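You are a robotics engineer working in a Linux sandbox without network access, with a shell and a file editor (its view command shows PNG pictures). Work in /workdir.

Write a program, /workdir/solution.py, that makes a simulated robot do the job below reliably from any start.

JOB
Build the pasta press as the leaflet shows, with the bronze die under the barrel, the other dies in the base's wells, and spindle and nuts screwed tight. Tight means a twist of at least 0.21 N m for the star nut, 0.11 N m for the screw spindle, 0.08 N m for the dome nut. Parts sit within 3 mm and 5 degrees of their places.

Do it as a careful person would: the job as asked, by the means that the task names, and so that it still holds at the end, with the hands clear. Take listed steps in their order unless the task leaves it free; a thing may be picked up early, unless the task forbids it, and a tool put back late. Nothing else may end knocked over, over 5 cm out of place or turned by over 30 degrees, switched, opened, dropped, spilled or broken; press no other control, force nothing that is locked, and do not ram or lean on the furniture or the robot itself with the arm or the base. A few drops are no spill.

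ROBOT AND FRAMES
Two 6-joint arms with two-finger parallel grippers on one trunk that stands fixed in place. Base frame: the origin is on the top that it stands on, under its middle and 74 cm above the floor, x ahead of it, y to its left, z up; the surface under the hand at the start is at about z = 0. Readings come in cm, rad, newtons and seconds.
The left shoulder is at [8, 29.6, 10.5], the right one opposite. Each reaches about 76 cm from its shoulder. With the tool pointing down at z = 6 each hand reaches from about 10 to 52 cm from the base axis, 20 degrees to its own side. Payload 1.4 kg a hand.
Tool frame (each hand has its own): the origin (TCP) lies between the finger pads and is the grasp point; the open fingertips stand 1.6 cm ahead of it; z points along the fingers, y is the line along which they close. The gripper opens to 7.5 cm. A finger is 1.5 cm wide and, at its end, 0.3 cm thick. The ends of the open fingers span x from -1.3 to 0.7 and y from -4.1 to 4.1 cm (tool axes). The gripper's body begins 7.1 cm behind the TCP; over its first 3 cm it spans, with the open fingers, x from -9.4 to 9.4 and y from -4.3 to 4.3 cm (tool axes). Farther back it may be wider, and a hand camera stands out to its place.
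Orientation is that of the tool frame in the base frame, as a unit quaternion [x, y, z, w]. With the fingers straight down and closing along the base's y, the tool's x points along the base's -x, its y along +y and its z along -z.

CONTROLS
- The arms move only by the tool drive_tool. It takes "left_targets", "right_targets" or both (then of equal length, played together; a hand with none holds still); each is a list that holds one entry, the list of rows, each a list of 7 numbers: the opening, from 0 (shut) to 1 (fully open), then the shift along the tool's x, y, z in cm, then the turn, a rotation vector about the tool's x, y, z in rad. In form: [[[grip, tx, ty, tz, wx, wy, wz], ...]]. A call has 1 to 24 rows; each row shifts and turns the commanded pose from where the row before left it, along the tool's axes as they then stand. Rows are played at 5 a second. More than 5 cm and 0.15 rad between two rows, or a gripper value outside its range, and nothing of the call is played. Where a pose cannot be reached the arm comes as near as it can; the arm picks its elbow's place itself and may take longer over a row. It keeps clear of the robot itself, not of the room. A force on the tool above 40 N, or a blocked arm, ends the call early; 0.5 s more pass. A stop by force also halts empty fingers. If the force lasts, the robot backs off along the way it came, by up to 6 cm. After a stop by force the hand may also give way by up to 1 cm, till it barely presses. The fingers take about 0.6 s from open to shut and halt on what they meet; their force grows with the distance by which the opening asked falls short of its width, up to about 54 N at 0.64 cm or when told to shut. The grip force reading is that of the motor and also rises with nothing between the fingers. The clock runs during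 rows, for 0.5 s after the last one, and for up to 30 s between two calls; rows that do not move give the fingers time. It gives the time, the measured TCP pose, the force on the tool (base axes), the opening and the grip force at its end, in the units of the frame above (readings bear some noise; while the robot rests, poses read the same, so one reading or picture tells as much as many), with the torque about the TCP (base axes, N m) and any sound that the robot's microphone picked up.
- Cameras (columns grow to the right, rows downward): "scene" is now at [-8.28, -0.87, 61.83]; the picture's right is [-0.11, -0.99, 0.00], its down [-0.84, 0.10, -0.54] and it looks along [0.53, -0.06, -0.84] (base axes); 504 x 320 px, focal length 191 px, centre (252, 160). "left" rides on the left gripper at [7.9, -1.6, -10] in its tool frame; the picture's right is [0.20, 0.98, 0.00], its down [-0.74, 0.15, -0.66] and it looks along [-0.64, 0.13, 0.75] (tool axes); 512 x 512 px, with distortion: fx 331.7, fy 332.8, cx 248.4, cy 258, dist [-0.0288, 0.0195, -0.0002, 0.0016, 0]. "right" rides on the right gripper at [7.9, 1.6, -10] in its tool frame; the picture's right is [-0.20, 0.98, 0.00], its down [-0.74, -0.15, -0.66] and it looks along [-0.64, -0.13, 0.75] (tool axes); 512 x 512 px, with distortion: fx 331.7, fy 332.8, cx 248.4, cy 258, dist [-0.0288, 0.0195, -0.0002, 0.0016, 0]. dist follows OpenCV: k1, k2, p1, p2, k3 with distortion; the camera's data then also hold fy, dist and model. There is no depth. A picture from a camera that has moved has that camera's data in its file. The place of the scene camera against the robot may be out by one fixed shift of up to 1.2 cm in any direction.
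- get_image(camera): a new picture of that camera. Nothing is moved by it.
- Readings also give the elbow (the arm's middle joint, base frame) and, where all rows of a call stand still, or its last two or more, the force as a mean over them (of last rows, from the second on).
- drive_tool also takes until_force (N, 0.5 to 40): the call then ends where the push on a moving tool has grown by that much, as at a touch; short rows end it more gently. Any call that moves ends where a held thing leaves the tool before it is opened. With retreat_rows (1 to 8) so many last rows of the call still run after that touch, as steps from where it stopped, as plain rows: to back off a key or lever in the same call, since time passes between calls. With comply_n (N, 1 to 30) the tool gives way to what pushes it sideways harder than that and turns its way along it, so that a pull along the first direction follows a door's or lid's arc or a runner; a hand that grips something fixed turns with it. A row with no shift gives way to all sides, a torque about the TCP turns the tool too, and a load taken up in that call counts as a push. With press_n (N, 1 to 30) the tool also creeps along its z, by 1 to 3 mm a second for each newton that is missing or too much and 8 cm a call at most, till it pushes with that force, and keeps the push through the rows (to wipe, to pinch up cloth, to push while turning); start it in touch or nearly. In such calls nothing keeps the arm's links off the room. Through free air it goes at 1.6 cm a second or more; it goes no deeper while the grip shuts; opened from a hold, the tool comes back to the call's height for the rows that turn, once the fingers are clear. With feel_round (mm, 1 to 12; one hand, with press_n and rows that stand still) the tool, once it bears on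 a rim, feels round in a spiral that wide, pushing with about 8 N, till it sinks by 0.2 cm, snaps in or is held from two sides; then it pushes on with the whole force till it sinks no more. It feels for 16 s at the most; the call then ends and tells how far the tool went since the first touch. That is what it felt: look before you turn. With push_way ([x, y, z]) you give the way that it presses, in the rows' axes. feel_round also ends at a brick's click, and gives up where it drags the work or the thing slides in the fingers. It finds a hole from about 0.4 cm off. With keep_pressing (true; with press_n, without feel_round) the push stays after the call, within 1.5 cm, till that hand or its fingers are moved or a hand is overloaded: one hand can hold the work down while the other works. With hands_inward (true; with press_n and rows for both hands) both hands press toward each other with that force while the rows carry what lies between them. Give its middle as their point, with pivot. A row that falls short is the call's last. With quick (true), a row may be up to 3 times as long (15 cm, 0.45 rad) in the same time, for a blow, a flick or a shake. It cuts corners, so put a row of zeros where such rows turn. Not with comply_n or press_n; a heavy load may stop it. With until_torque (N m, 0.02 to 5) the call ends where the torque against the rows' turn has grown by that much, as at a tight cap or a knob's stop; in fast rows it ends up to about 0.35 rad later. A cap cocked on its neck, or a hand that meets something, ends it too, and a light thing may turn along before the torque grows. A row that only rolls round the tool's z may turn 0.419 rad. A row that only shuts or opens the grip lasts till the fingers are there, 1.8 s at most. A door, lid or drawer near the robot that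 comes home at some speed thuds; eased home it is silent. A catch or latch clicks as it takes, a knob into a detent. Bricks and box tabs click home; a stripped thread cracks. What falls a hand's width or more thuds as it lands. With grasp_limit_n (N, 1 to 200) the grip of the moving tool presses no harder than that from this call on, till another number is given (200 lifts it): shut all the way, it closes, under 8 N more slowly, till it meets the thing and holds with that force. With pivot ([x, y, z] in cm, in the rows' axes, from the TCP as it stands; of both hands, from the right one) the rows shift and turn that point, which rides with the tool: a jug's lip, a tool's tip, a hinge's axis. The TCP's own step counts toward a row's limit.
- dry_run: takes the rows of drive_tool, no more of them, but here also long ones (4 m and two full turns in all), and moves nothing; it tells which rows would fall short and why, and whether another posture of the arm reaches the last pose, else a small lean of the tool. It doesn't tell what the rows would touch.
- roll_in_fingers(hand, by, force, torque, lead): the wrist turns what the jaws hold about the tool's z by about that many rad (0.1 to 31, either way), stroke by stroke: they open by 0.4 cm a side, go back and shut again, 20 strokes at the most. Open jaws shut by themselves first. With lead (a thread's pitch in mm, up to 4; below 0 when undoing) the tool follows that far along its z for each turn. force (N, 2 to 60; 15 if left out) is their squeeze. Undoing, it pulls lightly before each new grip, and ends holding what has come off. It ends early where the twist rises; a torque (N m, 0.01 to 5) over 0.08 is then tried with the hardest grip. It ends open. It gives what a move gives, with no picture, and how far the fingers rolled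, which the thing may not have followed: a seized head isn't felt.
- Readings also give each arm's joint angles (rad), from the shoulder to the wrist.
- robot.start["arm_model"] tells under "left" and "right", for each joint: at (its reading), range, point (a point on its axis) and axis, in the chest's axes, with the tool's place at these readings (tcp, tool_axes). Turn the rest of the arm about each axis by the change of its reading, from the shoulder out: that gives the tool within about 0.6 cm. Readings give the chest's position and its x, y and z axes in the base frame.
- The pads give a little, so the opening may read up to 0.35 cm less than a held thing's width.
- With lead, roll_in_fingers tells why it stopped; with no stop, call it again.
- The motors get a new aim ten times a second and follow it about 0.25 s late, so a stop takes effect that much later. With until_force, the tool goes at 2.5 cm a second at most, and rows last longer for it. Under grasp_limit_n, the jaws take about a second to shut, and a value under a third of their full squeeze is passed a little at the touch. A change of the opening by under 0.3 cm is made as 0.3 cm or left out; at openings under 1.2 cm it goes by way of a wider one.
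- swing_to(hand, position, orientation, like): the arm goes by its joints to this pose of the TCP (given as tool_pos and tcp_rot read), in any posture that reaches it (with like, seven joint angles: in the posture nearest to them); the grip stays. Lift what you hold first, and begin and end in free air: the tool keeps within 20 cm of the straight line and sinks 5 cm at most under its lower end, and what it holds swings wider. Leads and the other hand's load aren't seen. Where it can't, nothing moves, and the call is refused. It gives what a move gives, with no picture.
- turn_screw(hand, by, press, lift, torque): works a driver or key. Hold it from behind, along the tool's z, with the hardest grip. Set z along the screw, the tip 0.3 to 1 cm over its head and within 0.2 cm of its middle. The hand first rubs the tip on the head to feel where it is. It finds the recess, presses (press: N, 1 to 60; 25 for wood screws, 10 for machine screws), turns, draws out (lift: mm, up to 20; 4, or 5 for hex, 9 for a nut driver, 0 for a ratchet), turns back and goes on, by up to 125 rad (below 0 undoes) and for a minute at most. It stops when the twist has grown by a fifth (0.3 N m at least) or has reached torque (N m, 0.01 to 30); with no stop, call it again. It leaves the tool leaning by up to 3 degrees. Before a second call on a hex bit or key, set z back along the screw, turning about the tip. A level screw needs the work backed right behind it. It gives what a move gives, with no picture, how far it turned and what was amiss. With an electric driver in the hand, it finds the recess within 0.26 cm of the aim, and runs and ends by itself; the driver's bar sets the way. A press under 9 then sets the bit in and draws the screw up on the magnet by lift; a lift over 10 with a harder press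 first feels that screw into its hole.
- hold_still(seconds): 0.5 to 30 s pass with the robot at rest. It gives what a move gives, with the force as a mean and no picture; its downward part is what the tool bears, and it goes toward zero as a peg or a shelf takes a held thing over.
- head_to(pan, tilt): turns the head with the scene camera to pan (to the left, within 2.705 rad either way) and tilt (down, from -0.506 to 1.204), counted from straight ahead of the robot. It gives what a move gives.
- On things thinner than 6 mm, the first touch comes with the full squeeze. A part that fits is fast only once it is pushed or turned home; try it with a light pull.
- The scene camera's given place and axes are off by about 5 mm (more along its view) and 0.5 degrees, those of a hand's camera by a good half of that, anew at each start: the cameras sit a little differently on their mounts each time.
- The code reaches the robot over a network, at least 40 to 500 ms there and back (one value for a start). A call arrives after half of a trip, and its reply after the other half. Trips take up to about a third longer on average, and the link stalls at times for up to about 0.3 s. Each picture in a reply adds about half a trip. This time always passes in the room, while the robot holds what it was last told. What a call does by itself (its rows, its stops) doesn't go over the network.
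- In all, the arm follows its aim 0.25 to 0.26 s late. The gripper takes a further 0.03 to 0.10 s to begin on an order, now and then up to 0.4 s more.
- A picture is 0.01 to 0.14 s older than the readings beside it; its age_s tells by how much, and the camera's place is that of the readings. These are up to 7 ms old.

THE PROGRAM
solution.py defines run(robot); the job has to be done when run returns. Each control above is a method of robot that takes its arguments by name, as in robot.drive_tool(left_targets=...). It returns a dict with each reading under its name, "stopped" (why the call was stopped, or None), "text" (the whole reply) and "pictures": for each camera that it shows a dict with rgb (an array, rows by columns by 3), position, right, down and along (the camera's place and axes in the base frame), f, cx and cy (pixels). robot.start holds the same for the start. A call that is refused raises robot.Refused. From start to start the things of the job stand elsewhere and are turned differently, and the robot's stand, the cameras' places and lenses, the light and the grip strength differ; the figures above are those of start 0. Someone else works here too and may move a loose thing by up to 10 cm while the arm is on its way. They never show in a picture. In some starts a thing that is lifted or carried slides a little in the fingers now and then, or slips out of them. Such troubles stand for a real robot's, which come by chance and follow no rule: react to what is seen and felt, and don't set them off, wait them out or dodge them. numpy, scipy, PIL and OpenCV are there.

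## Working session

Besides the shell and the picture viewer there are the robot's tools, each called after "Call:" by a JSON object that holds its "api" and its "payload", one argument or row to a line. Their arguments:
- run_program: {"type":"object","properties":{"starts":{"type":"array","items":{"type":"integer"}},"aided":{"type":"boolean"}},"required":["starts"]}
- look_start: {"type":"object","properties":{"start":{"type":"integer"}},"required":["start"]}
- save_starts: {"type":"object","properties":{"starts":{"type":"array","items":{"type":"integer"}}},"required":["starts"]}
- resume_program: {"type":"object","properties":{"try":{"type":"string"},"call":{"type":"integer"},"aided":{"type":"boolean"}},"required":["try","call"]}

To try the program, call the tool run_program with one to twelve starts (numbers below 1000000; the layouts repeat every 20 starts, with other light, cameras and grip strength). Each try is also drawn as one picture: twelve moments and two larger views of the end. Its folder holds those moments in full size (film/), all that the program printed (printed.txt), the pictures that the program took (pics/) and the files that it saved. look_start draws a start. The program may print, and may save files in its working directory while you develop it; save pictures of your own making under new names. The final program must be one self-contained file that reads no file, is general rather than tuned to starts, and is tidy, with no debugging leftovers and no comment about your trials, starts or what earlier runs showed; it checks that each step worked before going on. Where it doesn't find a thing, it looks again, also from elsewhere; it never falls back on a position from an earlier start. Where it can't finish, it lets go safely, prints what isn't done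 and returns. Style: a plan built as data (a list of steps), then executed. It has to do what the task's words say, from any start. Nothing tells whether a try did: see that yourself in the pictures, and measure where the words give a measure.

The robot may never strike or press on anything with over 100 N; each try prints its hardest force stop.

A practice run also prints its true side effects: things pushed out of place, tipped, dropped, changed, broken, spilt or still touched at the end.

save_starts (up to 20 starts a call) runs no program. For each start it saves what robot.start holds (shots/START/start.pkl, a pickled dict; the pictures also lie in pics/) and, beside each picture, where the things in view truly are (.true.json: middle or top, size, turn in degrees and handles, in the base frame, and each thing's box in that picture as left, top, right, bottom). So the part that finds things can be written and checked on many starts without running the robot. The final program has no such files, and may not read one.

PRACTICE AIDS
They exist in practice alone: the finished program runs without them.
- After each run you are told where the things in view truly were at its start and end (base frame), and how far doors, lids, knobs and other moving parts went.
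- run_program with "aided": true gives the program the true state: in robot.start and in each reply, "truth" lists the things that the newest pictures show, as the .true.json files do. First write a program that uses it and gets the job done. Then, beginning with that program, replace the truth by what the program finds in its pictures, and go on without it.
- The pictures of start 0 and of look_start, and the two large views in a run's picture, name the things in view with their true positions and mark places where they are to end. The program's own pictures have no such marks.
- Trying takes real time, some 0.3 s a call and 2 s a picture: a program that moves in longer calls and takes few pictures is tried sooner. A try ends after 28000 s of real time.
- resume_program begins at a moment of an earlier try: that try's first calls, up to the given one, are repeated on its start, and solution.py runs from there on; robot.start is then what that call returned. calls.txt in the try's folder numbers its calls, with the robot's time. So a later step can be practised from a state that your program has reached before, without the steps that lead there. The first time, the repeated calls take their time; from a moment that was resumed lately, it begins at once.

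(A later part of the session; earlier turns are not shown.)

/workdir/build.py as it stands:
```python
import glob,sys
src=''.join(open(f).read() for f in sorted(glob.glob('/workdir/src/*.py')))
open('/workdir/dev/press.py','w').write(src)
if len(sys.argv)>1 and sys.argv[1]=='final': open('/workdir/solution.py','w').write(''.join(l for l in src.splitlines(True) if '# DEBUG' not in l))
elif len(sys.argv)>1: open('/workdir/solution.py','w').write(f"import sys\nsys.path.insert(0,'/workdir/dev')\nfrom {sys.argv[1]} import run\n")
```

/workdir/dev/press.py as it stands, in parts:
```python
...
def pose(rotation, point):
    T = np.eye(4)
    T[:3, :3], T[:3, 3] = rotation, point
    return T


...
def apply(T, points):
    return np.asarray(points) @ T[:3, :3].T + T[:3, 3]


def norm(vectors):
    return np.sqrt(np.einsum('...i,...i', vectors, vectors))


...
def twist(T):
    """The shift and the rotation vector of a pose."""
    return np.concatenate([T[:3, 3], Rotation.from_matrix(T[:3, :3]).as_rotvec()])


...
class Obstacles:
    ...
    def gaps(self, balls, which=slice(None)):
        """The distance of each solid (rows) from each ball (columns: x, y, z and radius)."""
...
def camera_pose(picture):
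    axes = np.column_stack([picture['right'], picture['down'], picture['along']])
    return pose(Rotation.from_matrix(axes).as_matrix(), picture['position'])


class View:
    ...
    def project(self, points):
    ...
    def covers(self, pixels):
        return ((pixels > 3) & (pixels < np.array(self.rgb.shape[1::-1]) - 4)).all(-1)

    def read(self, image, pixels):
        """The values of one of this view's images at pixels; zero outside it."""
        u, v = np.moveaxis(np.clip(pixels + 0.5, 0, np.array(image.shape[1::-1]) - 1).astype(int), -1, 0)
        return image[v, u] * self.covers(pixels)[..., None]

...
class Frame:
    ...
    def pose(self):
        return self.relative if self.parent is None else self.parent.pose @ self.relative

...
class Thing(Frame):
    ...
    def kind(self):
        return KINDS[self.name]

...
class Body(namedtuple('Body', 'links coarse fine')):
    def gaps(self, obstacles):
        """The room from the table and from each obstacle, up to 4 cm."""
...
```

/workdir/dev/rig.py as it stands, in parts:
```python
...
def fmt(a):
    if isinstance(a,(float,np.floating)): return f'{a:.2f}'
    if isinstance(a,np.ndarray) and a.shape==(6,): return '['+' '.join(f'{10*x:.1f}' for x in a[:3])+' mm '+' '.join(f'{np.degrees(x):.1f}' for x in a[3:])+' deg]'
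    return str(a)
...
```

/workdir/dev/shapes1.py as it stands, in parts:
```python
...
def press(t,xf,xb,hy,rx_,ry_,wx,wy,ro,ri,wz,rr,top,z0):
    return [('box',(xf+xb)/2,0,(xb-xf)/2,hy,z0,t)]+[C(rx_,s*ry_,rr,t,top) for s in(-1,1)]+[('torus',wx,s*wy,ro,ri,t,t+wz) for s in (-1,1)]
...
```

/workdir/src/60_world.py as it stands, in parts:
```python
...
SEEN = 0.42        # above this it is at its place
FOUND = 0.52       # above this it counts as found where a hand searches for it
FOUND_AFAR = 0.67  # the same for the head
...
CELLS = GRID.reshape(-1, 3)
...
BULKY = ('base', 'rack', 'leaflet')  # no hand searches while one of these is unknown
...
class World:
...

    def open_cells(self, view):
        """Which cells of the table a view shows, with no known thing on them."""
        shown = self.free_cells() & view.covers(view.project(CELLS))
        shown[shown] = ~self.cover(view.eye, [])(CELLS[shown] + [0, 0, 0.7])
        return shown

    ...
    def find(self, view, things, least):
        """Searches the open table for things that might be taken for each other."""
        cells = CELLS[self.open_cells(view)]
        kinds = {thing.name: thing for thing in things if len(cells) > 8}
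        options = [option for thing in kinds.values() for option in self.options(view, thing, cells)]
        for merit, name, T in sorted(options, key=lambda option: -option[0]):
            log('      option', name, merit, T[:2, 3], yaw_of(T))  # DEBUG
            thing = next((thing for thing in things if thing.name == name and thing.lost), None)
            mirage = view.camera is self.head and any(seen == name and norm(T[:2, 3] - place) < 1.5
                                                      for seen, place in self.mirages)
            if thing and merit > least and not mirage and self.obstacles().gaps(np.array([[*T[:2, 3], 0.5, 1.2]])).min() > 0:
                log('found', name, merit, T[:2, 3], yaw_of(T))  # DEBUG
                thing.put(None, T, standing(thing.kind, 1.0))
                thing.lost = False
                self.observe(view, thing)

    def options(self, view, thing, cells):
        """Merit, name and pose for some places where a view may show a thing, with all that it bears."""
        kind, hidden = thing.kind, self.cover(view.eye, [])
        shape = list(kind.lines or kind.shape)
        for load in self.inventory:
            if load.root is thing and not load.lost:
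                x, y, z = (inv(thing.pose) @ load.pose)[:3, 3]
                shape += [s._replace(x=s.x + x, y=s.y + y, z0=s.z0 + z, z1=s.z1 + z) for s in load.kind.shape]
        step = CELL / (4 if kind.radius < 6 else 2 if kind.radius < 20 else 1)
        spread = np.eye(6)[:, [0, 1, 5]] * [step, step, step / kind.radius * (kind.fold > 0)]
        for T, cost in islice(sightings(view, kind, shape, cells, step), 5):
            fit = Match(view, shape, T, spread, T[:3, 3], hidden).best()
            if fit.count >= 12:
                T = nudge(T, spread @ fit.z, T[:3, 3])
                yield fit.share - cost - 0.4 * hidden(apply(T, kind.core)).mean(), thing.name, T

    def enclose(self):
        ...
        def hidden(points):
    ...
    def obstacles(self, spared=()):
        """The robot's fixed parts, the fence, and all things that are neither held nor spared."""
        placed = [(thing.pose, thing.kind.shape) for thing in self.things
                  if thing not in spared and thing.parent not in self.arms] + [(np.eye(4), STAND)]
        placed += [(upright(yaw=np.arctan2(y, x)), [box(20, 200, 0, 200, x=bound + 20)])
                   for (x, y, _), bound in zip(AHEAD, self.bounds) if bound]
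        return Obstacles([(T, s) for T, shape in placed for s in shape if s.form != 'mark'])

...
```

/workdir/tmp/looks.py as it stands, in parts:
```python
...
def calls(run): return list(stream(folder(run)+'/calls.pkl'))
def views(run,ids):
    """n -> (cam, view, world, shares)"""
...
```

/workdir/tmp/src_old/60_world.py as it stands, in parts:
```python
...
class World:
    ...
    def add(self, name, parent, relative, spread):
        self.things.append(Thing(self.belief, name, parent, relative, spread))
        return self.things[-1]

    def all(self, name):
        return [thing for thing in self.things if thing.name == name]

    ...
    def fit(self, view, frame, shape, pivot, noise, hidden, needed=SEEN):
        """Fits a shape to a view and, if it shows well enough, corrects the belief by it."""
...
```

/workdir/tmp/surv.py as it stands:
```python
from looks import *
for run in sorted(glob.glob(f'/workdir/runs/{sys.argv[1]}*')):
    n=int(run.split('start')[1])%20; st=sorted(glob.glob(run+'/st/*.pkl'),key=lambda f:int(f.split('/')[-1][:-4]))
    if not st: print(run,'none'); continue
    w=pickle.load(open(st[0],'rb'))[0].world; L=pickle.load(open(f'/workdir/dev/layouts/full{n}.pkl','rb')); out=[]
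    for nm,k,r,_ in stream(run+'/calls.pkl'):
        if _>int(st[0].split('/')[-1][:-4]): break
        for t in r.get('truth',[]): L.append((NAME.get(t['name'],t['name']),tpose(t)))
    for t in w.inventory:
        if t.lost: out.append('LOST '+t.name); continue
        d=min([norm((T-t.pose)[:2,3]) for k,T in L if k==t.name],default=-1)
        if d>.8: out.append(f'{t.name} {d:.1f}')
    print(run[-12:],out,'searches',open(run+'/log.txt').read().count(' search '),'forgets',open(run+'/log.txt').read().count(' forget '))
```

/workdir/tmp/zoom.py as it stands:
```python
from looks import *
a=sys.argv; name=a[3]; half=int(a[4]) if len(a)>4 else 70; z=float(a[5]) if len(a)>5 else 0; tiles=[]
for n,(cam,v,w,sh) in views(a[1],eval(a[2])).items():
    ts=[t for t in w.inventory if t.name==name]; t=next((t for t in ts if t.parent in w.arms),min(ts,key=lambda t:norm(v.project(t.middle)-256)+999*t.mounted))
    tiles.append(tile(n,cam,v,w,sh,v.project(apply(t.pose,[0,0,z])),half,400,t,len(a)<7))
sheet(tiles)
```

View /workdir/tmp/m0.png

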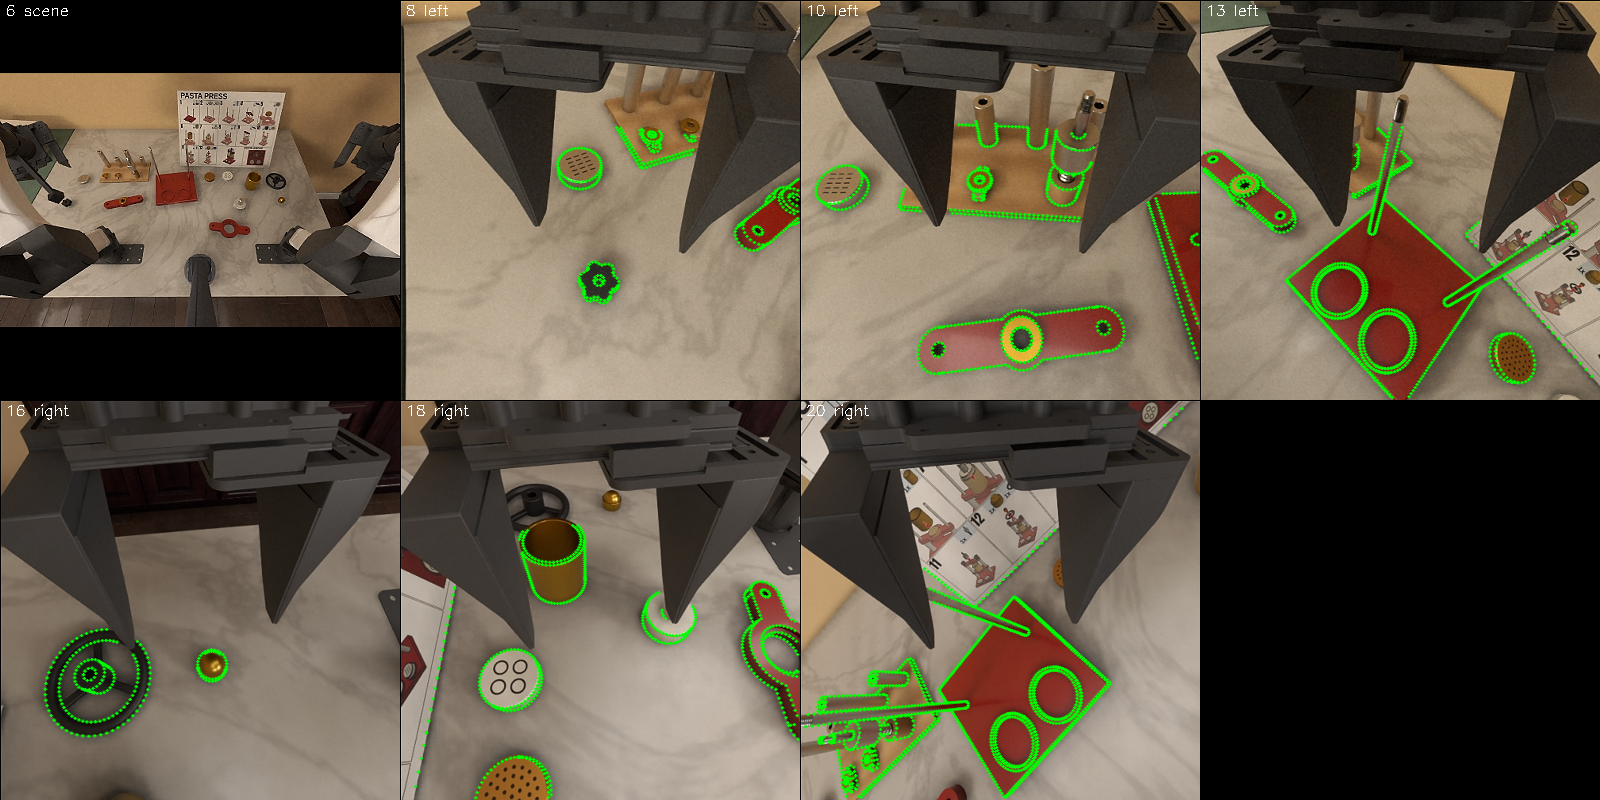

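```bash
cd /workdir; python3 - <<'E'
def sub(f,a,b):
    s=open(f).read(); assert s.count(a)==1,(f,a,s.count(a)); open(f,'w').write(s.replace(a,b))
sub('src/60_world.py','''                yield fit.share - cost - 0.4 * hidden(apply(T, kind.core)).mean(), thing.name, T
''','''                core = apply(T, kind.core)
                unseen = hidden(core) | ~view.covers(view.project(core)) & (thing.name != 'leaflet')
                yield fit.share - cost - 0.5 * unseen.mean(), thing.name, T
''')
E
python3 build.py; cat > tmp/findtest.py <<'E'
from looks import *
import collections,time
press.log=lambda *a:None
T=collections.defaultdict(list); F=collections.defaultdict(list); t0=time.time()
for run in sys.argv[1:]:
    for n,(cam,v,w,sh) in views(run,range(30)).items():
        if cam=='scene': continue
        seen={t:s for t,s in zip(w.things,sh)}; names=set()
        for t in [t for t in w.things if t.parent is None and t.name not in BULKY]:
            if t.name in names and not seen[t]: continue
            names.add(t.name); t.lost=True; cells=CELLS[w.open_cells(v)]; got=None
            for merit,name,P in w.options(v,t,cells):
                if norm((P-t.pose)[:2,3])<1: got=max(got or 0,merit)
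                elif merit>.45 and w.obstacles().gaps(np.array([[*P[:2,3],.5,1.2]])).min()>0: F[name].append(f'{merit:.2f}@{run[-3:]}/{n}({P[0,3]:.0f},{P[1,3]:.0f})')
            if seen[t]: T[t.name].append(round(got or 0,2))
            t.lost=False
for k in T: print(k,sorted(map(float,T[k])),'FALSE',sorted(F[k])[::-1][:5])
print(time.time()-t0)
E
python3 tmp/findtest.py 025_start120 025_start126 025_start132 > tmp/w/f1.txt & python3 tmp/findtest.py 026_start130 026_start133 > tmp/w/f2.txt; wait; cat tmp/w/f1.txt tmp/w/f2.txt
```

```text
steel die [0.0, 0.29, 0.47, 0.74, 0.82, 0.95, 0.98] FALSE ['0.85@120/20(46,-35)', '0.73@120/17(46,-35)', '0.59@132/19(24,-11)', '0.58@132/21(53,34)']
star nut [0.39, 0.75, 0.79, 0.81, 0.85, 0.87, 0.91] FALSE ['0.49@120/11(62,-42)', '0.48@120/11(71,-57)', '0.47@120/20(46,-34)']
die plate [0.0, 0.0, 0.48, 0.72, 0.73, 0.89, 0.95, 0.96] FALSE []
crosshead [0.0, 0.02, 0.71, 0.8, 0.83, 0.9, 0.91, 0.93] FALSE ['0.47@132/21(31,26)']
wheel [0.54, 0.59, 0.64, 0.77, 0.79] FALSE []
barrel [0.49, 0.6, 0.64, 0.77, 0.87, 0.9] FALSE ['0.46@120/11(65,-35)']
piston [0.0, 0.57, 0.6, 0.65, 0.7, 0.87] FALSE []
bronze die [0.25, 0.53, 0.54, 0.68, 0.86, 0.95, 0.96] FALSE ['0.91@120/11(46,-35)', '0.78@120/20(46,-35)', '0.70@132/19(24,-11)', '0.70@126/18(15,-11)', '0.56@120/17(46,-35)']
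dome nut [0.65, 0.85, 0.87, 0.92] FALSE ['0.51@120/17(47,-35)', '0.45@132/19(24,-11)']
white die [0.52, 0.59, 0.75, 0.88, 0.88] FALSE ['0.55@132/21(36,48)', '0.45@132/21(37,38)']
119.76477313041687
steel die [0.76, 0.8] FALSE ['0.65@133/20(34,-22)', '0.55@133/22(27,68)', '0.50@133/22(16,35)']
star nut [0.74, 0.75, 0.9] FALSE ['0.63@133/22(15,35)']
crosshead [0.0, 0.0, 0.76, 0.89] FALSE []
wheel [0.78, 0.82] FALSE []
barrel [0.0, 0.73, 0.93] FALSE []
dome nut [0.88, 0.89] FALSE ['0.53@133/22(15,36)']
die plate [0.0, 0.0, 0.54] FALSE []
white die [0.73, 0.78, 0.82, 0.84] FALSE []
bronze die [0.34, 0.65, 0.71, 0.82, 0.93] FALSE ['0.75@133/20(34,-22)', '0.65@133/20(34,-22)', '0.61@130/18(35,-21)']
83.2807948589325
```

```bash
cd /workdir; python3 - <<'E'
def sub(f,a,b):
    s=open(f).read(); assert s.count(a)==1,(f,a,s.count(a)); open(f,'w').write(s.replace(a,b))
sub('src/60_world.py','''            if thing and merit > least and not mirage and self.obstacles().gaps(np.array([[*T[:2, 3], 0.5, 1.2]])).min() > 0:
''','''            if thing and merit > least and not mirage and self.vacant(T[:2, 3]):
''')
sub('src/60_world.py','''    def open_cells(self, view):''','''    def vacant(self, place):
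        """Whether no known thing stands at a place, or has its bore there."""
        return (self.obstacles().gaps(np.array([[*place, 0.5, 1.2]])).min() > 0
                and all(norm(thing.pose[:2, 3] - place) > 2.5 for thing in self.things))

    def open_cells(self, view):''')
sub('src/60_world.py','FOUND = 0.52','FOUND = 0.58')
E
echo '{"patience":3,"limit":4800}' > dev/cfg.json; python3 build.py full
```

```text
(no output)
```

Call:
{"api": "run_program", "payload": {
  "starts": [140,142,146,153],
  "aided": true
}}

```text
start 140: the program ran to its end; ended at 649 s after 360 calls; force stops 0; side effects: none; picture: runs/027_start140/film.png
truly, at the start (base frame, cm): press base middle [33.1, -17.1, 10.8], turned -59.0 degrees; short pillar middle [38.2, 12.0, 3.6], turned -48.0 degrees; long pillar middle [34.5, 16.1, 5.6], turned -48.0 degrees; brass washer middle [29.9, 11.9, 1.8], turned -48.0 degrees; short pillar middle [45.5, 3.8, 3.6], turned -48.0 degrees; long pillar middle [41.8, 7.9, 5.6], turned -48.0 degrees; brass washer middle [33.6, 7.8, 1.8], turned -48.0 degrees; die plate middle [46.2, -34.2, 0.7], turned -50.0 degrees; crosshead bar middle [15.5, -5.6, 1.1], turned -63.0 degrees; bronze die middle [50.2, -22.6, 0.7], turned -54.0 degrees; white die middle [55.1, -27.1, 0.7], turned -45.0 degrees; steel die middle [15.0, 25.2, 0.7], turned -28.0 degrees; brass barrel middle [60.3, -33.7, 3.1], turned -41.0 degrees; nylon piston middle [43.0, -43.8, 2.5], turned -56.0 degrees; hand wheel middle [67.8, -43.2, 1.2], turned -41.0 degrees; star nut middle [21.6, 7.8, 1.0], turned -68.0 degrees
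truly, at the end (base frame, cm): press base middle [33.1, -17.1, 10.8], turned -59.0 degrees; short pillar middle [38.2, 12.0, 3.6], turned -48.0 degrees; long pillar middle [34.5, 16.1, 5.6], turned -48.0 degrees; brass washer middle [29.9, 11.9, 1.8], turned -48.0 degrees; short pillar middle [45.5, 3.8, 3.6], turned -48.0 degrees; long pillar middle [41.8, 7.9, 5.6], turned -48.0 degrees; brass washer middle [33.6, 7.8, 1.8], turned -48.0 degrees; die plate middle [46.2, -34.2, 0.7], turned -50.0 degrees; crosshead bar middle [15.5, -5.6, 1.1], turned -63.0 degrees; bronze die middle [50.2, -22.6, 0.7], turned -54.0 degrees; white die middle [27.5, -16.3, 2.5], turned 101.0 degrees; steel die middle [31.1, -22.4, 2.5], turned -165.0 degrees; brass barrel middle [60.3, -33.7, 3.1], turned -41.0 degrees; nylon piston middle [43.0, -43.8, 2.5], turned -56.0 degrees; hand wheel middle [67.8, -43.2, 1.2], turned -41.0 degrees; star nut middle [21.6, 7.8, 1.0], turned -68.0 degrees
white die: the white die does not go in
white die: the white die does not go in
white die: the white die does not sit right
steel die: the steel die does not sit right
steel die: no hand can bring the steel die to its place
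steel die: no hand can bring the steel die to its place
steel die: no hand can bring the steel die to its place
enough at 1
real 1212 cpu 123

start 142: the program ran to its end; ended at 1618 s after 719 calls; force stops 0; side effects: none; picture: runs/027_start142/film.png
truly, at the start (base frame, cm): press base middle [27.5, 7.8, 10.8], turned -92.0 degrees; short pillar middle [46.8, 28.8, 3.6], turned -93.0 degrees; long pillar middle [47.1, 34.3, 5.6], turned -93.0 degrees; brass washer middle [40.9, 34.6, 1.8], turned -93.0 degrees; short pillar middle [46.3, 17.9, 3.6], turned -93.0 degrees; long pillar middle [46.5, 23.3, 5.6], turned -93.0 degrees; brass washer middle [40.6, 29.1, 1.8], turned -93.0 degrees; die plate middle [18.3, -10.8, 0.7], turned -50.0 degrees; crosshead bar middle [14.8, 24.3, 1.1], turned -90.0 degrees; bronze die middle [37.8, -6.0, 0.7], turned -77.0 degrees; white die middle [36.4, -13.7, 0.7], turned -96.0 degrees; steel die middle [39.7, 42.4, 0.7], turned -66.0 degrees; brass barrel middle [36.9, -22.3, 3.1], turned -95.0 degrees; nylon piston middle [24.0, -24.0, 2.5], turned -105.0 degrees; hand wheel middle [34.6, -34.1, 1.2], turned -88.0 degrees; star nut middle [11.4, 42.4, 1.0], turned -117.0 degrees
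truly, at the end (base frame, cm): press base middle [27.5, 7.8, 10.8], turned -92.0 degrees; short pillar middle [30.4, 1.4, 4.6], turned -122.0 degrees; long pillar middle [30.4, 1.5, 13.5], turned -122.0 degrees; short pillar middle [30.7, 13.9, 4.6], turned -152.0 degrees; long pillar middle [30.7, 13.9, 13.5], turned -69.0 degrees; die plate middle [30.6, 7.7, 8.0], turned -92.0 degrees; crosshead bar middle [14.8, 24.3, 1.1], turned -90.0 degrees; steel die middle [23.0, 4.3, 2.5], turned -145.0 degrees; brass barrel middle [30.7, 7.7, 11.8], turned -40.0 degrees; nylon piston middle [30.8, 7.6, 12.1], turned -51.0 degrees; star nut middle [11.4, 42.4, 1.0], turned -117.0 degrees; star nut middle [26.0, 50.9, 1.0], turned -74.0 degrees; screw spindle middle [39.9, 21.0, 6.8], turned -93.0 degrees; dome nut middle [14.1, -24.5, 1.0], turned -101.0 degrees; parts board middle [43.4, 26.3, 1.9], turned -93.0 degrees
white die: the white die does not go in
white die: the white die does not go in
steel die: the left arm stopped in row 9 (left hand): the held thing left the tool; the commanded pose is now the measured one
crosshead: the right arm fell short
crosshead: the right arm fell short
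crosshead: the right arm fell short
crosshead: the right arm fell short
enough at 10
real 2793 cpu 208

start 146: the program ran to its end; ended at 709 s after 296 calls; force stops 0; side effects: none; picture: runs/027_start146/film.png
truly, at the start (base frame, cm): press base middle [33.9, 10.4, 10.8], turned -82.0 degrees; short pillar middle [46.3, 36.8, 3.6], turned -88.0 degrees; long pillar middle [46.1, 42.3, 5.6], turned -88.0 degrees; brass washer middle [39.9, 42.1, 1.8], turned -88.0 degrees; short pillar middle [46.7, 25.8, 3.6], turned -88.0 degrees; long pillar middle [46.5, 31.3, 5.6], turned -88.0 degrees; brass washer middle [40.1, 36.6, 1.8], turned -88.0 degrees; die plate middle [15.2, -11.2, 0.7], turned -98.0 degrees; crosshead bar middle [26.8, 31.1, 1.1], turned -76.0 degrees; bronze die middle [39.9, -4.6, 0.7], turned -94.0 degrees; white die middle [40.2, -12.6, 0.7], turned -51.0 degrees; brass barrel middle [35.6, -22.6, 3.1], turned -95.0 degrees; nylon piston middle [25.4, -16.3, 2.5], turned -60.0 degrees; hand wheel middle [37.8, -34.1, 1.2], turned -114.0 degrees; star nut middle [11.2, 42.1, 1.0], turned -67.0 degrees; star nut middle [26.1, 53.9, 1.0], turned -58.0 degrees
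truly, at the end (base frame, cm): press base middle [33.9, 10.4, 10.8], turned -82.0 degrees; short pillar middle [37.7, 4.6, 4.6], turned -112.0 degrees; long pillar middle [46.1, 42.3, 5.6], turned -88.0 degrees; brass washer middle [39.9, 42.1, 1.8], turned -88.0 degrees; short pillar middle [36.0, 16.9, 4.6], turned 180.0 degrees; long pillar middle [46.5, 31.3, 5.6], turned -88.0 degrees; brass washer middle [40.1, 36.6, 1.8], turned -88.0 degrees; die plate middle [36.9, 10.8, 8.0], turned -82.0 degrees; crosshead bar middle [26.8, 31.1, 1.1], turned -76.0 degrees; bronze die middle [36.9, 10.7, 8.9], turned -43.0 degrees; white die middle [29.1, 13.3, 2.5], turned -49.0 degrees; steel die middle [30.0, 6.1, 2.5], turned -144.0 degrees; brass barrel middle [35.6, -22.6, 3.1], turned -95.0 degrees; nylon piston middle [25.4, -16.3, 2.5], turned -60.0 degrees; hand wheel middle [37.8, -34.1, 1.2], turned -114.0 degrees; star nut middle [26.1, 53.9, 1.0], turned -58.0 degrees
bronze die: the bronze die does not sit right
bronze die: no hand can bring the bronze die to its place
bronze die: no hand can bring the bronze die to its place
bronze die: no hand can bring the bronze die to its place
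enough at 5
real 1225 cpu 119

start 153: the program ran to its end; ended at 1945 s after 816 calls; force stops 0; side effects: none; picture: runs/027_start153/film.png
truly, at the start (base frame, cm): press base middle [31.3, 9.1, 10.8], turned -89.0 degrees; short pillar middle [41.3, 35.4, 3.6], turned -91.0 degrees; long pillar middle [41.4, 40.9, 5.6], turned -91.0 degrees; brass washer middle [35.2, 40.9, 1.8], turned -91.0 degrees; short pillar middle [41.2, 24.4, 3.6], turned -91.0 degrees; long pillar middle [41.3, 29.9, 5.6], turned -91.0 degrees; brass washer middle [35.1, 35.4, 1.8], turned -91.0 degrees; die plate middle [16.8, -10.0, 0.7], turned -53.0 degrees; crosshead bar middle [23.0, 30.5, 1.1], turned -65.0 degrees; bronze die middle [36.9, -5.2, 0.7], turned -91.0 degrees; white die middle [39.4, -13.9, 0.7], turned -122.0 degrees; steel die middle [42.4, 51.5, 0.7], turned -64.0 degrees; brass barrel middle [33.8, -22.3, 3.1], turned -85.0 degrees; nylon piston middle [16.8, -23.6, 2.5], turned -106.0 degrees; hand wheel middle [33.7, -35.9, 1.2], turned -76.0 degrees; screw spindle middle [34.7, 27.2, 6.8], turned -91.0 degrees
truly, at the end (base frame, cm): press base middle [31.3, 9.1, 10.8], turned -89.0 degrees; short pillar middle [34.4, 2.9, 4.5], turned -97.0 degrees; long pillar middle [34.4, 2.9, 13.4], turned -121.0 degrees; brass washer middle [34.3, 2.9, 20.0], turned -149.0 degrees; short pillar middle [34.2, 15.3, 4.6], turned 170.0 degrees; long pillar middle [34.2, 15.3, 13.4], turned -68.0 degrees; brass washer middle [34.2, 15.4, 20.0], turned -118.0 degrees; die plate middle [34.3, 9.1, 8.0], turned -89.0 degrees; crosshead bar middle [34.3, 9.2, 19.2], turned -89.0 degrees; white die middle [26.9, 12.6, 2.5], turned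 -114.0 degrees; steel die middle [26.9, 5.4, 2.5], turned -129.0 degrees; brass barrel middle [34.5, 9.1, 11.8], turned -26.0 degrees; nylon piston middle [34.4, 9.2, 12.1], turned -41.0 degrees; hand wheel middle [33.7, -35.9, 1.2], turned -76.0 degrees; star nut middle [34.2, 15.3, 21.2], turned 45.0 degrees; star nut middle [34.4, 2.9, 21.2], turned -161.0 degrees
short pillar: the short pillar does not sit right
enough at 15
real 5558 cpu 188
```

```bash
cd /workdir; grep -h "TROUBLE\|TRUE\|SAVED" runs/027_start140/log.txt | cut -c1-120
```

```text
  21   93.6 SAVED 0 real 180 cpu 56
 132  257.9 TROUBLE the white die does not go in
 132  257.9 SAVED 0 real 525 cpu 84
 251  425.0 TROUBLE the white die does not go in
 251  425.0 SAVED 0 real 861 cpu 104
 295  514.4 TROUBLE the white die does not sit right
 295  514.4 SAVED 0 real 1003 cpu 112
 313  553.8 TRUE white die [-7.39  3.57  1.8 ] tilt 0 wanted [-7.5  3.6  1.8]
 313  553.8 SAVED 1 real 1057 cpu 114
 353  630.6 TROUBLE the steel die does not sit right
 353  630.6 SAVED 1 real 1194 cpu 121
 358  646.7 TROUBLE no hand can bring the steel die to its place
 358  646.7 SAVED 1 real 1207 cpu 122
 359  646.7 TROUBLE no hand can bring the steel die to its place
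 359  646.7 SAVED 1 real 1209 cpu 123
 360  646.7 TROUBLE no hand can bring the steel die to its place
 360  646.7 SAVED 1 real 1212 cpu 123
```

```bash
cd /workdir; grep -h "SAVED" runs/027_start153/log.txt | awk '{printf "%s:t%d,r%d ", $4,$2,$6}'; echo; grep -v "approach\|travel\|option\|sight" runs/027_start140/log.txt | awk '$1>21 && $1<62' | cut -c1-210
```

```text
0:t114,r196 1:t180,r300 2:t326,r573 3:t388,r669 3:t500,r830 4:t541,r872 5:t613,r997 6:t691,r1133 7:t781,r1312 8:t849,r1442 9:t921,r1619 10:t981,r1726 11:t1057,r1909 12:t1132,r2115 13:t1195,r2325 14:t1563,r3859 15:t1944,r5558 
  23   99.8    look right die plate 0.92 d0.9; barrel 0.82 d0.9; bronze die 1.00 d1.1; leaflet 0.88 d1.8; white die 0.89 d0.8
  26  103.2    look right die plate 0.90 d0.7; barrel 0.89 d0.8; bronze die 0.90 d0.6; leaflet 0.88 d1.0; white die 0.74 d0.7
  28  107.9 gripped 4.63 off [1.5 -0.3 2.1 mm 0.3 -0.1 0.1 deg]
  34  129.4    look right base 0.73 d2.2; crosshead 0.95 d2.4; white die 0.87 d1.5
  35  129.4    look left base 0.72 d2.2; crosshead 0.84 d2.0; white die 0.85 d2.1
  38  135.2    look right base 0.74 d0.5; crosshead 0.97 d0.5; white die 0.85 d0.3
  39  135.2    look left base 0.70 d0.4; crosshead 0.84 d0.3; white die 0.89 d0.4
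  39  135.2 miss [-0.7 -1.5 0.4 mm -0.1 0.2 -0.2 deg] sd [0.3 0.3 0.2 mm 0.3 0.3 0.9 deg]
  41  138.6    look right base 0.73 d0.1; crosshead 0.96 d0.1; white die 0.85 d0.1
  42  138.6    look left base 0.68 d0.2; crosshead 0.83 d0.1; white die 0.89 d0.2
  42  138.6 miss [-0.5 -1.8 -0.3 mm 0.0 0.1 -0.3 deg] sd [0.3 0.3 0.2 mm 0.2 0.2 0.9 deg]
  44  142.0    look right base 0.73 d0.1; crosshead 0.95 d0.1; white die 0.84 d0.1
  45  142.0    look left base 0.68 d0.1; crosshead 0.85 d0.0; white die 0.86 d0.1
  45  142.0 miss [-0.1 -1.5 -0.3 mm -0.0 0.1 -0.1 deg] sd [0.3 0.3 0.2 mm 0.2 0.2 0.9 deg]
  46  144.5 in 0.45
  47  149.5 wiggled 0.46
  48  149.5    look right base 0.72 d0.0; crosshead 0.96 d0.0; white die 0.82 d0.7
  49  149.5    slack white die 0.74 0.91
  49  149.5    look left base 0.69 d0.1; crosshead 0.83 d0.1; white die 0.91 d0.9
  49  149.5 seen [1.6 -2.3 4.5 mm -0.4 -1.5 0.0 deg]
  50  151.7 lifted 0.82
  51  151.7    look right base 0.74 d0.1; crosshead 0.96 d0.1; white die 0.85 d0.9
  52  151.7    look left base 0.70 d0.0; crosshead 0.84 d0.0; white die 0.93 d0.7
  54  155.1    look right base 0.73 d0.3; crosshead 0.96 d0.3; white die 0.86 d0.2
  55  155.1    look left base 0.70 d0.0; crosshead 0.84 d0.0; white die 0.89 d0.1
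  55  155.1 miss [-0.5 -1.3 -0.0 mm -0.0 0.0 -0.0 deg] sd [0.3 0.3 0.2 mm 0.3 0.3 1.1 deg]
  57  158.4    look right base 0.73 d0.2; crosshead 0.96 d0.2; white die 0.84 d0.1
  58  158.4    look left base 0.69 d0.0; crosshead 0.84 d0.0; white die 0.89 d0.1
  58  158.4 miss [-0.6 -1.8 -0.5 mm -0.0 -0.0 -0.3 deg] sd [0.3 0.3 0.2 mm 0.2 0.2 1.1 deg]
  60  161.6    look right base 0.72 d0.1; crosshead 0.97 d0.1; white die 0.85 d0.1
  61  161.6    look left base 0.69 d0.0; crosshead 0.85 d0.0; white die 0.90 d0.1
  61  161.6 miss [0.5 -1.6 -1.2 mm 0.0 -0.0 -0.0 deg] sd [0.2 0.2 0.2 mm 0.2 0.2 1.1 deg]
```

```bash
cd /workdir; grep -v "approach\|travel\|option\|sight" runs/027_start140/log.txt | awk '$1>280 && $1<358' | cut -c1-190 | grep -v "look scene"
```

```text
 281  499.1    look left base 0.69 d0.8; white die 0.82 d0.4
 282  499.1    look right base 0.81 d0.2; crosshead 0.89 d0.2; white die 0.79 d0.7
 282  499.1 miss [1.1 0.3 -1.6 mm 1.0 -1.2 -0.1 deg] sd [0.4 0.4 0.3 mm 0.4 0.3 1.0 deg]
 284  502.1    look left base 0.71 d0.1; white die 0.83 d0.1
 285  502.1    look right base 0.82 d0.2; crosshead 0.89 d0.2; white die 0.77 d0.3
 285  502.1 miss [0.6 0.0 -0.2 mm 0.2 0.2 -0.0 deg] sd [0.3 0.4 0.2 mm 0.3 0.3 1.0 deg]
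 286  504.4 in 0.27
 287  504.4    look left base 0.71 d0.3; white die 0.93 d1.3
 288  504.4    look right base 0.80 d0.1; crosshead 0.88 d0.1; white die 0.76 d1.1
 288  504.4 seen [0.1 -1.6 0.3 mm -2.2 1.5 0.1 deg]
 292  513.2 down [-1.0 -0.5 0.4 mm -0.0 0.1 0.1 deg]
 293  514.4     truth white die [ 27.4 -16.3   3.1] -> [ 27.5 -16.3   2.5] tilt 0
 294  514.4    look left base 0.66 d0.9; white die 0.92 d1.5
 295  514.4    slack white die 0.63 0.75
 295  514.4    look right base 0.79 d0.0; crosshead 0.90 d0.0; white die 0.75 d2.4
 295  514.4 check [ 0.15 -0.17  0.14]
 295  514.4 TROUBLE the white die does not sit right
 295  514.4 SAVED 0 real 1003 cpu 112
 300  531.5 grasp right 3.82 40.00 False
 303  538.6    slack white die 0.62 0.94
 303  538.6    look right base 0.73 d0.9; white die 0.94 d3.3
 306  541.4    look right base 0.70 d0.4; white die 0.91 d0.2
 308  545.7 gripped 4.61 off [-4.8 0.8 0.1 mm 0.4 -0.8 0.5 deg]
 311  552.7 down [0.1 -0.9 -2.3 mm -0.3 0.1 0.1 deg]
 313  553.8    look right base 0.71 d0.7; crosshead 1.00 d0.7; white die 0.83 d0.6
 313  553.8 check [0.03 0.03 0.03]
 313  553.8 TRUE white die [-7.39  3.57  1.8 ] tilt 0 wanted [-7.5  3.6  1.8]
 313  553.8 SAVED 1 real 1057 cpu 114
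 313  553.8 STEP 1 steel die
 313  553.8 grasp right 1.86 40.00 False
 316  563.8    look right steel die 0.78 d4.4
 319  566.4    look right steel die 0.75 d0.7
 321  570.6 gripped 4.68 off [0.7 1.2 0.6 mm -0.2 0.0 0.3 deg]
 327  592.0    look right base 0.64 d0.3; white die 0.89 d0.2; steel die 0.88 d4.1
 328  592.0    look left base 0.83 d1.3; white die 0.88 d1.5; steel die 0.79 d1.1
 332  599.9    look right base 0.65 d0.4; white die 0.86 d0.5; steel die 0.90 d0.4
 333  599.9    slack steel die 0.60 0.74
 333  599.9    look left base 0.80 d0.3; white die 0.79 d0.3; steel die 0.74 d1.1
 333  599.9 miss [0.5 -1.4 -1.2 mm -0.4 -0.4 0.0 deg] sd [0.6 0.5 0.4 mm 0.6 0.9 1.0 deg]
 337  607.7    look right base 0.61 d0.5; white die 0.89 d0.4; steel die 0.90 d0.9
 338  607.7    slack steel die 0.62 0.77
 338  607.7    look left base 0.80 d0.1; white die 0.79 d0.2; steel die 0.77 d0.6
 338  607.7 miss [-1.2 0.9 -1.1 mm 3.4 0.1 0.3 deg] sd [0.6 0.5 0.4 mm 0.6 0.9 1.2 deg]
 341  613.1    slack steel die 0.56 0.88
 341  613.1    look right base 0.65 d0.3; white die 0.88 d0.4; steel die 0.88 d2.2
 342  613.1    look left base 0.80 d0.2; white die 0.86 d0.2; steel die 0.73 d1.3
 342  613.1 miss [0.8 1.5 -0.5 mm -3.5 0.3 -0.1 deg] sd [0.5 0.4 0.3 mm 0.4 0.3 1.3 deg]
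 343  615.4 in 0.42
 344  620.4 wiggled 0.42
 345  620.4    look right base 0.67 d0.2; white die 0.90 d0.2; steel die 0.88 d1.0
 346  620.4    slack steel die 0.62 0.82
 346  620.4    look left base 0.81 d0.1; white die 0.87 d0.1; steel die 0.82 d6.8
 346  620.4 seen [1.1 4.1 -2.6 mm -14.4 2.1 0.3 deg]
 350  629.6 down [0.7 2.7 -0.7 mm 0.8 0.2 -0.6 deg]
 351  630.6     truth steel die [ 30.8 -22.3   3.4] -> [ 31.1 -22.4   2.5] tilt 0
 352  630.6    look right base 0.65 d0.6; white die 0.74 d0.6; steel die 0.75 d1.4
 353  630.6    slack steel die 0.70 0.84
 353  630.6    look left base 0.81 d0.1; white die 0.76 d0.1; steel die 0.84 d5.6
 353  630.6 check [ 0.12 -0.61  0.13]
 353  630.6 TROUBLE the steel die does not sit right
 353  630.6 SAVED 1 real 1194 cpu 121
```

```bash
cd /workdir; python3 tmp/zoom.py 027_start140 "[294,295,303,306]" "white die" 90 0.6; cp tmp/m0.png tmp/m1.png; python3 tmp/zoom.py 027_start140 "[332,333,337,338,341,346,352,353]" "steel die" 90 0.6; python3 -c "
import cv2,numpy as np
cv2.imwrite('tmp/m0.png',np.vstack([cv2.imread('tmp/m1.png'),cv2.imread('tmp/m0.png')]))"; grep "approach" runs/027_start140/log.txt | awk '$1>21 && $1<70' | cut -c1-100
```

```text
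  27  106.4    approach [-0.11 -0.32  0.1 ]
  36  132.8    approach [-1.72  0.22 -1.07]
  37  135.2    approach [ 0.2  -0.17  0.59]
  40  138.6    approach [ 0.39 -0.57  0.29]
  43  142.0    approach [ 0.03 -0.15  0.24]
  53  155.1    approach [ 0.02 -0.29  0.6 ]
  56  158.4    approach [ 0.33 -0.41 -0.06]
  59  161.6    approach [ 0.42  0.47 -0.55]
  69  174.6    approach [ 0.33 -0.03  0.26]
```

View /workdir/tmp/m0.png

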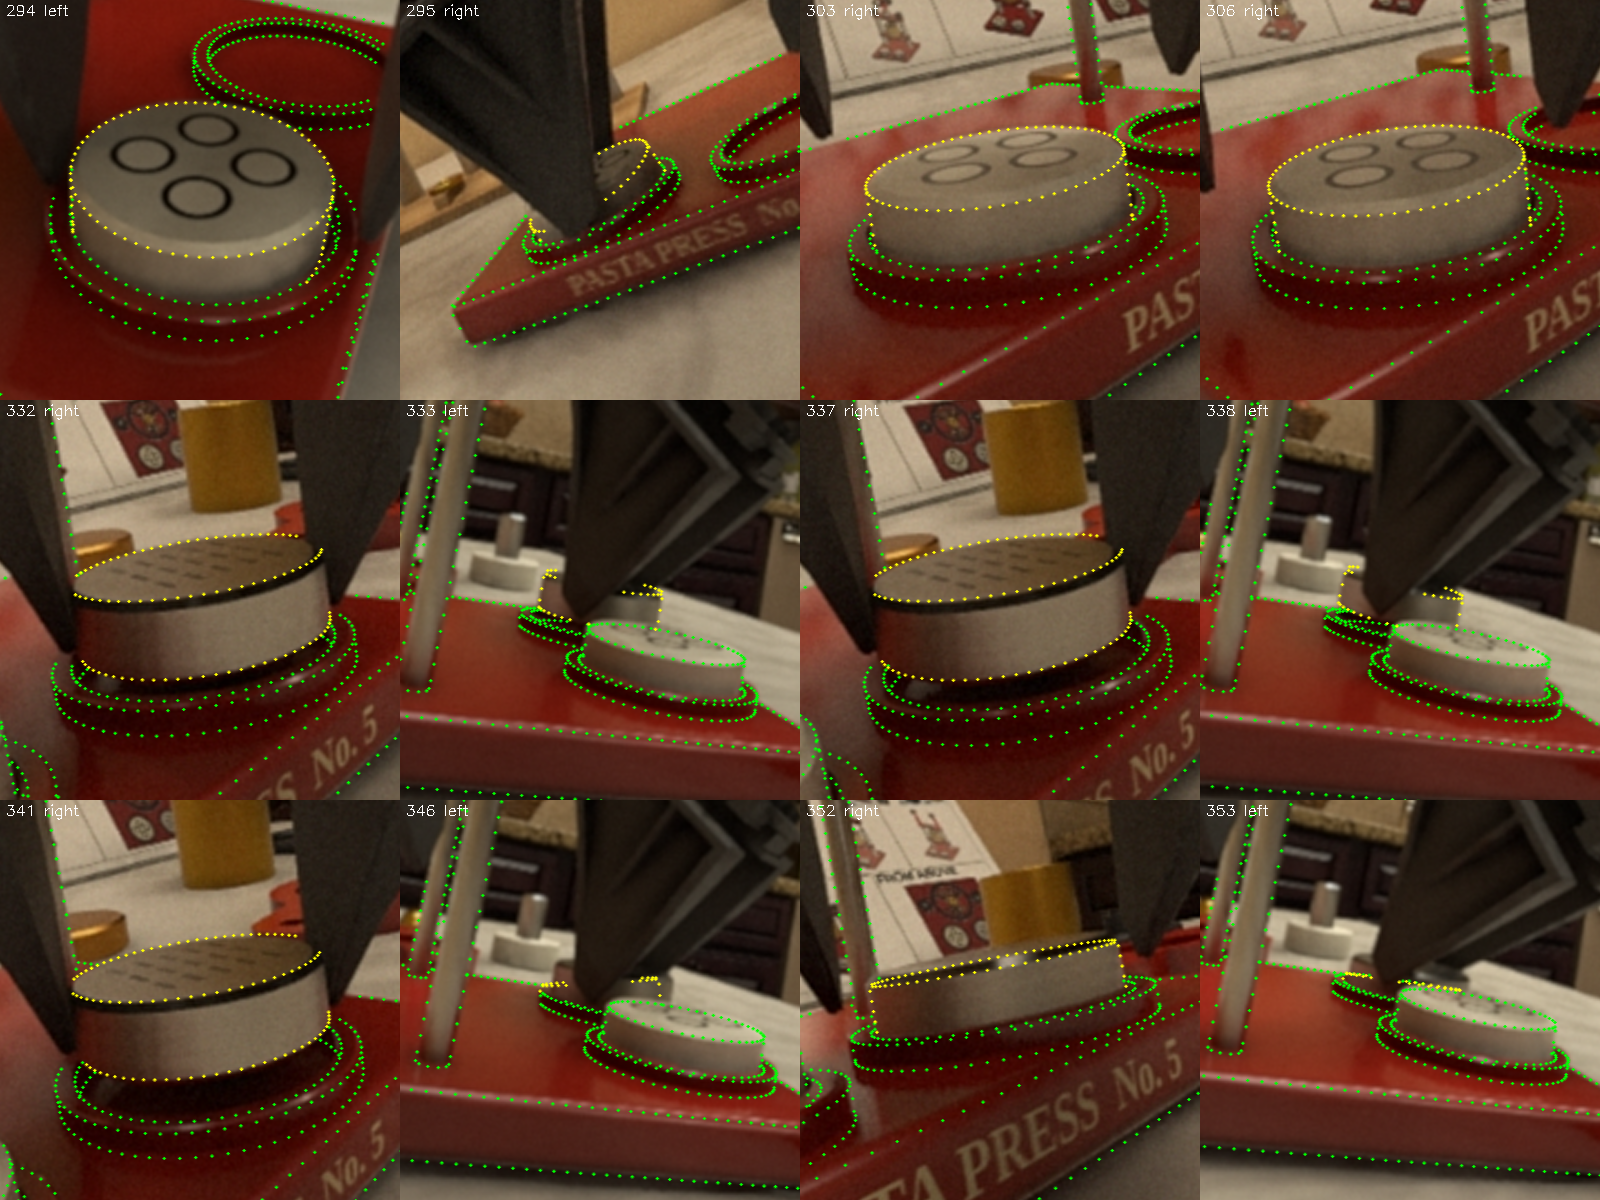

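```bash
cd /workdir; cat > tmp/lens.py <<'E'
from looks import *
for run in sys.argv[1:]:
    C=calls(run); S=C[0][2]; rd=lambda r,h:pose(Rotation.from_quat(r[h+'_tcp_rot']).as_matrix(),r[h+'_tool_pos'])
    lens={h:inv(rd(S,h))@camera_pose(S['pictures'][h]) for h in SIDES}; last=S; D={h:[] for h in SIDES}
    for nm,k,r,n in C[1:]:
        if nm=='get_image':
            h=k['camera']
            if h!='scene':
                d=twist(inv(rd(last,h))@camera_pose(r['pictures'][h])@inv(lens[h])); D[h].append(d)
                if run.endswith('140') and 36<n<62: print(n,h,fmt(d),last['t'],r.get('t'),r['pictures'][h].get('age_s'))
        elif 't' in r: last=r
    for h in D: print(run,h,'mean',fmt(np.mean(D[h],0)),'sd',fmt(np.std(D[h],0)))
E
python3 tmp/lens.py 027_start140 027_start142 027_start153
```

```text
38 right [-0.2 -1.4 0.6 mm 0.1 -0.0 0.0 deg] 135.2 None 0.041
39 left [-0.6 -0.4 0.1 mm -0.2 0.1 0.1 deg] 135.2 None 0.046
41 right [-0.1 -1.3 0.8 mm 0.2 0.1 0.1 deg] 138.6 None 0.033
42 left [-0.7 -0.5 0.1 mm -0.0 0.1 0.1 deg] 138.6 None 0.048
44 right [-0.2 -1.2 0.8 mm 0.0 0.0 0.0 deg] 142.0 None 0.026
45 left [-0.5 -0.7 0.1 mm -0.1 0.1 0.1 deg] 142.0 None 0.02
48 right [-0.1 -1.1 0.8 mm 0.1 0.0 -0.1 deg] 149.5 None 0.022
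49 left [-0.4 -0.5 -0.2 mm -0.1 0.1 0.1 deg] 149.5 None 0.024
51 right [0.0 -1.0 0.8 mm -0.0 0.1 -0.1 deg] 151.7 None 0.033
52 left [-0.5 -0.6 -0.3 mm -0.1 0.1 0.1 deg] 151.7 None 0.027
54 right [-0.0 -1.3 0.5 mm 0.0 -0.0 0.1 deg] 155.1 None 0.032
55 left [-0.6 -0.6 -0.2 mm -0.1 0.1 0.1 deg] 155.1 None 0.05
57 right [-0.1 -1.4 0.5 mm 0.0 -0.0 -0.1 deg] 158.4 None 0.047
58 left [-0.5 -0.7 -0.2 mm -0.1 0.0 0.2 deg] 158.4 None 0.049
60 right [-0.1 -1.2 0.9 mm -0.0 -0.0 0.1 deg] 161.6 None 0.033
61 left [-0.6 -0.6 -0.1 mm -0.1 -0.0 0.2 deg] 161.6 None 0.048
027_start140 left mean [0.1 -0.0 0.2 mm -0.1 0.1 0.1 deg] sd [0.5 0.6 0.3 mm 0.1 0.1 0.1 deg]
027_start140 right mean [-0.1 -0.9 0.7 mm 0.0 0.0 0.0 deg] sd [0.4 0.6 0.3 mm 0.1 0.1 0.1 deg]
027_start142 left mean [-0.7 0.9 1.2 mm -0.1 -0.1 -0.1 deg] sd [0.7 0.7 0.5 mm 0.1 0.1 0.1 deg]
027_start142 right mean [1.1 1.1 -0.1 mm -0.0 0.1 -0.0 deg] sd [0.8 0.5 0.4 mm 0.1 0.1 0.2 deg]
027_start153 left mean [0.0 -0.1 0.2 mm 0.1 0.0 0.1 deg] sd [0.9 0.6 0.5 mm 0.1 0.1 0.2 deg]
027_start153 right mean [-0.7 -2.0 1.5 mm 0.0 -0.2 0.1 deg] sd [0.6 1.0 0.4 mm 0.1 0.1 0.2 deg]
```

```bash
cd /workdir; cat > tmp/lens2.py <<'E'
from looks import *
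for run in sys.argv[1:]:
    C=calls(run); S=C[0][2]; rd=lambda r,h:pose(Rotation.from_quat(r[h+'_tcp_rot']).as_matrix(),r[h+'_tool_pos']); last=S; D={h:[] for h in SIDES}
    for nm,k,r,n in C[1:]:
        if nm=='get_image':
            h=k['camera']
            if h!='scene': D[h].append((rd(last,h),camera_pose(r['pictures'][h])))
        elif 't' in r: last=r
    for h in D:
        A=np.vstack([np.hstack([T[:3,:3],np.eye(3)]) for T,P in D[h]]); b=np.concatenate([P[:3,3]-T[:3,3] for T,P in D[h]])
        x=np.linalg.lstsq(A,b,rcond=None)[0]; res=(A@x-b).reshape(-1,3); x0=np.linalg.lstsq(A[:,:3],b,rcond=None)[0]
        R0=Rotation.from_matrix([T[:3,:3].T@P[:3,:3] for T,P in D[h]]).mean().as_matrix()
        c=np.concatenate([Rotation.from_matrix(P[:3,:3]@R0.T@T[:3,:3].T).as_rotvec() for T,P in D[h]]); y=np.linalg.lstsq(A,c,rcond=None)[0]
        print(run[-3:],h,'lens',x[:3],'world',x[3:],'res mm',10*res.std(0),'without',10*(A[:,:3]@x0-b).std(),'| rot mrad',1e3*y,1e3*(A@y-c).std(),1e3*c.std())
print(S['pictures']['left']['position'],S['pictures']['left']['right'],S['left_tool_pos'],S['left_tcp_rot'])
E
python3 tmp/lens2.py 027_start140 027_start142 027_start146 027_start153 020
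```

```text
140 left lens [ 7.87 -1.63 -9.99] world [0.1  0.07 0.07] res mm [0.21 0.2  0.23] without 0.400997680731772 | rot mrad [ 1.55  0.44  1.01  0.28 -0.24  2.17] 1.0653939787860989 1.2306329588779479
140 right lens [ 7.88  1.63 -9.98] world [0.12 0.04 0.12] res mm [0.24 0.19 0.2 ] without 0.4410790109129239 | rot mrad [-0.42  1.17  0.94  0.53 -1.6   0.6 ] 1.1803800700644291 1.2809386138640395
142 left lens [  7.88  -1.62 -10.  ] world [ 0.08 -0.14  0.09] res mm [0.34 0.35 0.24] without 0.6555923124622571 | rot mrad [-0.99  0.73  0.85 -1.81 -0.08 -0.15] 2.012289518873181 2.0871695718395875
142 right lens [ 7.88  1.63 -9.98] world [ 0.06 -0.17  0.14] res mm [0.32 0.32 0.35] without 0.6044606633956873 | rot mrad [-0.11 -1.05 -0.4  -1.21  0.29 -0.38] 1.9599244148744543 1.9919409314978231
146 left lens [  7.88  -1.65 -10.  ] world [ 0.14 -0.07  0.1 ] res mm [0.26 0.35 0.28] without 0.6305355210400161 | rot mrad [-1.83 -1.81 -0.23 -0.23  2.42 -1.58] 2.0194979482170186 2.154648906909564
146 right lens [  7.86   1.64 -10.02] world [ 0.14 -0.12  0.11] res mm [0.26 0.27 0.31] without 0.6192687767472178 | rot mrad [-0.1  -0.15 -2.02  0.17  1.64 -1.28] 1.9628487417402822 1.982330459041981
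153 left lens [  7.88  -1.63 -10.01] world [0.08 0.11 0.07] res mm [0.47 0.37 0.42] without 0.6183334181379475 | rot mrad [ 0.75 -0.96  0.46  1.01  0.85  0.92] 2.88035503241291 2.914802118260643
153 right lens [  7.88   1.64 -10.01] world [0.11 0.13 0.11] res mm [0.28 0.36 0.35] without 0.6414427115250775 | rot mrad [ 1.37  0.84 -0.84  1.4   1.48  0.76] 2.076821287170987 2.1568027299943746
020 left lens [  7.87  -1.67 -10.02] world [ 0.01 -0.08  0.04] res mm [0.3  0.34 0.43] without 0.42168203120819936 | rot mrad [ 0.6  -0.35 -1.74  1.86 -0.47 -0.78] 1.476070204416954 1.5577222964740665
020 right lens [  7.88   1.62 -10.04] world [-0.03 -0.08  0.08] res mm [0.34 0.36 0.28] without 0.35154151736069583 | rot mrad [0.4  1.02 0.04 1.12 0.07 0.57] 2.0975427907006137 2.1227051024148857Traceback (most recent call last):
  File "/workdir/tmp/lens2.py", line 15, in <module>
    print(S['pictures']['left']['position'],S['pictures']['left']['right'],S['left_tool_pos'],S['left_tcp_rot'])
          ~~~~~~~~~~~~~^^^^^^^^
KeyError: 'left'
```

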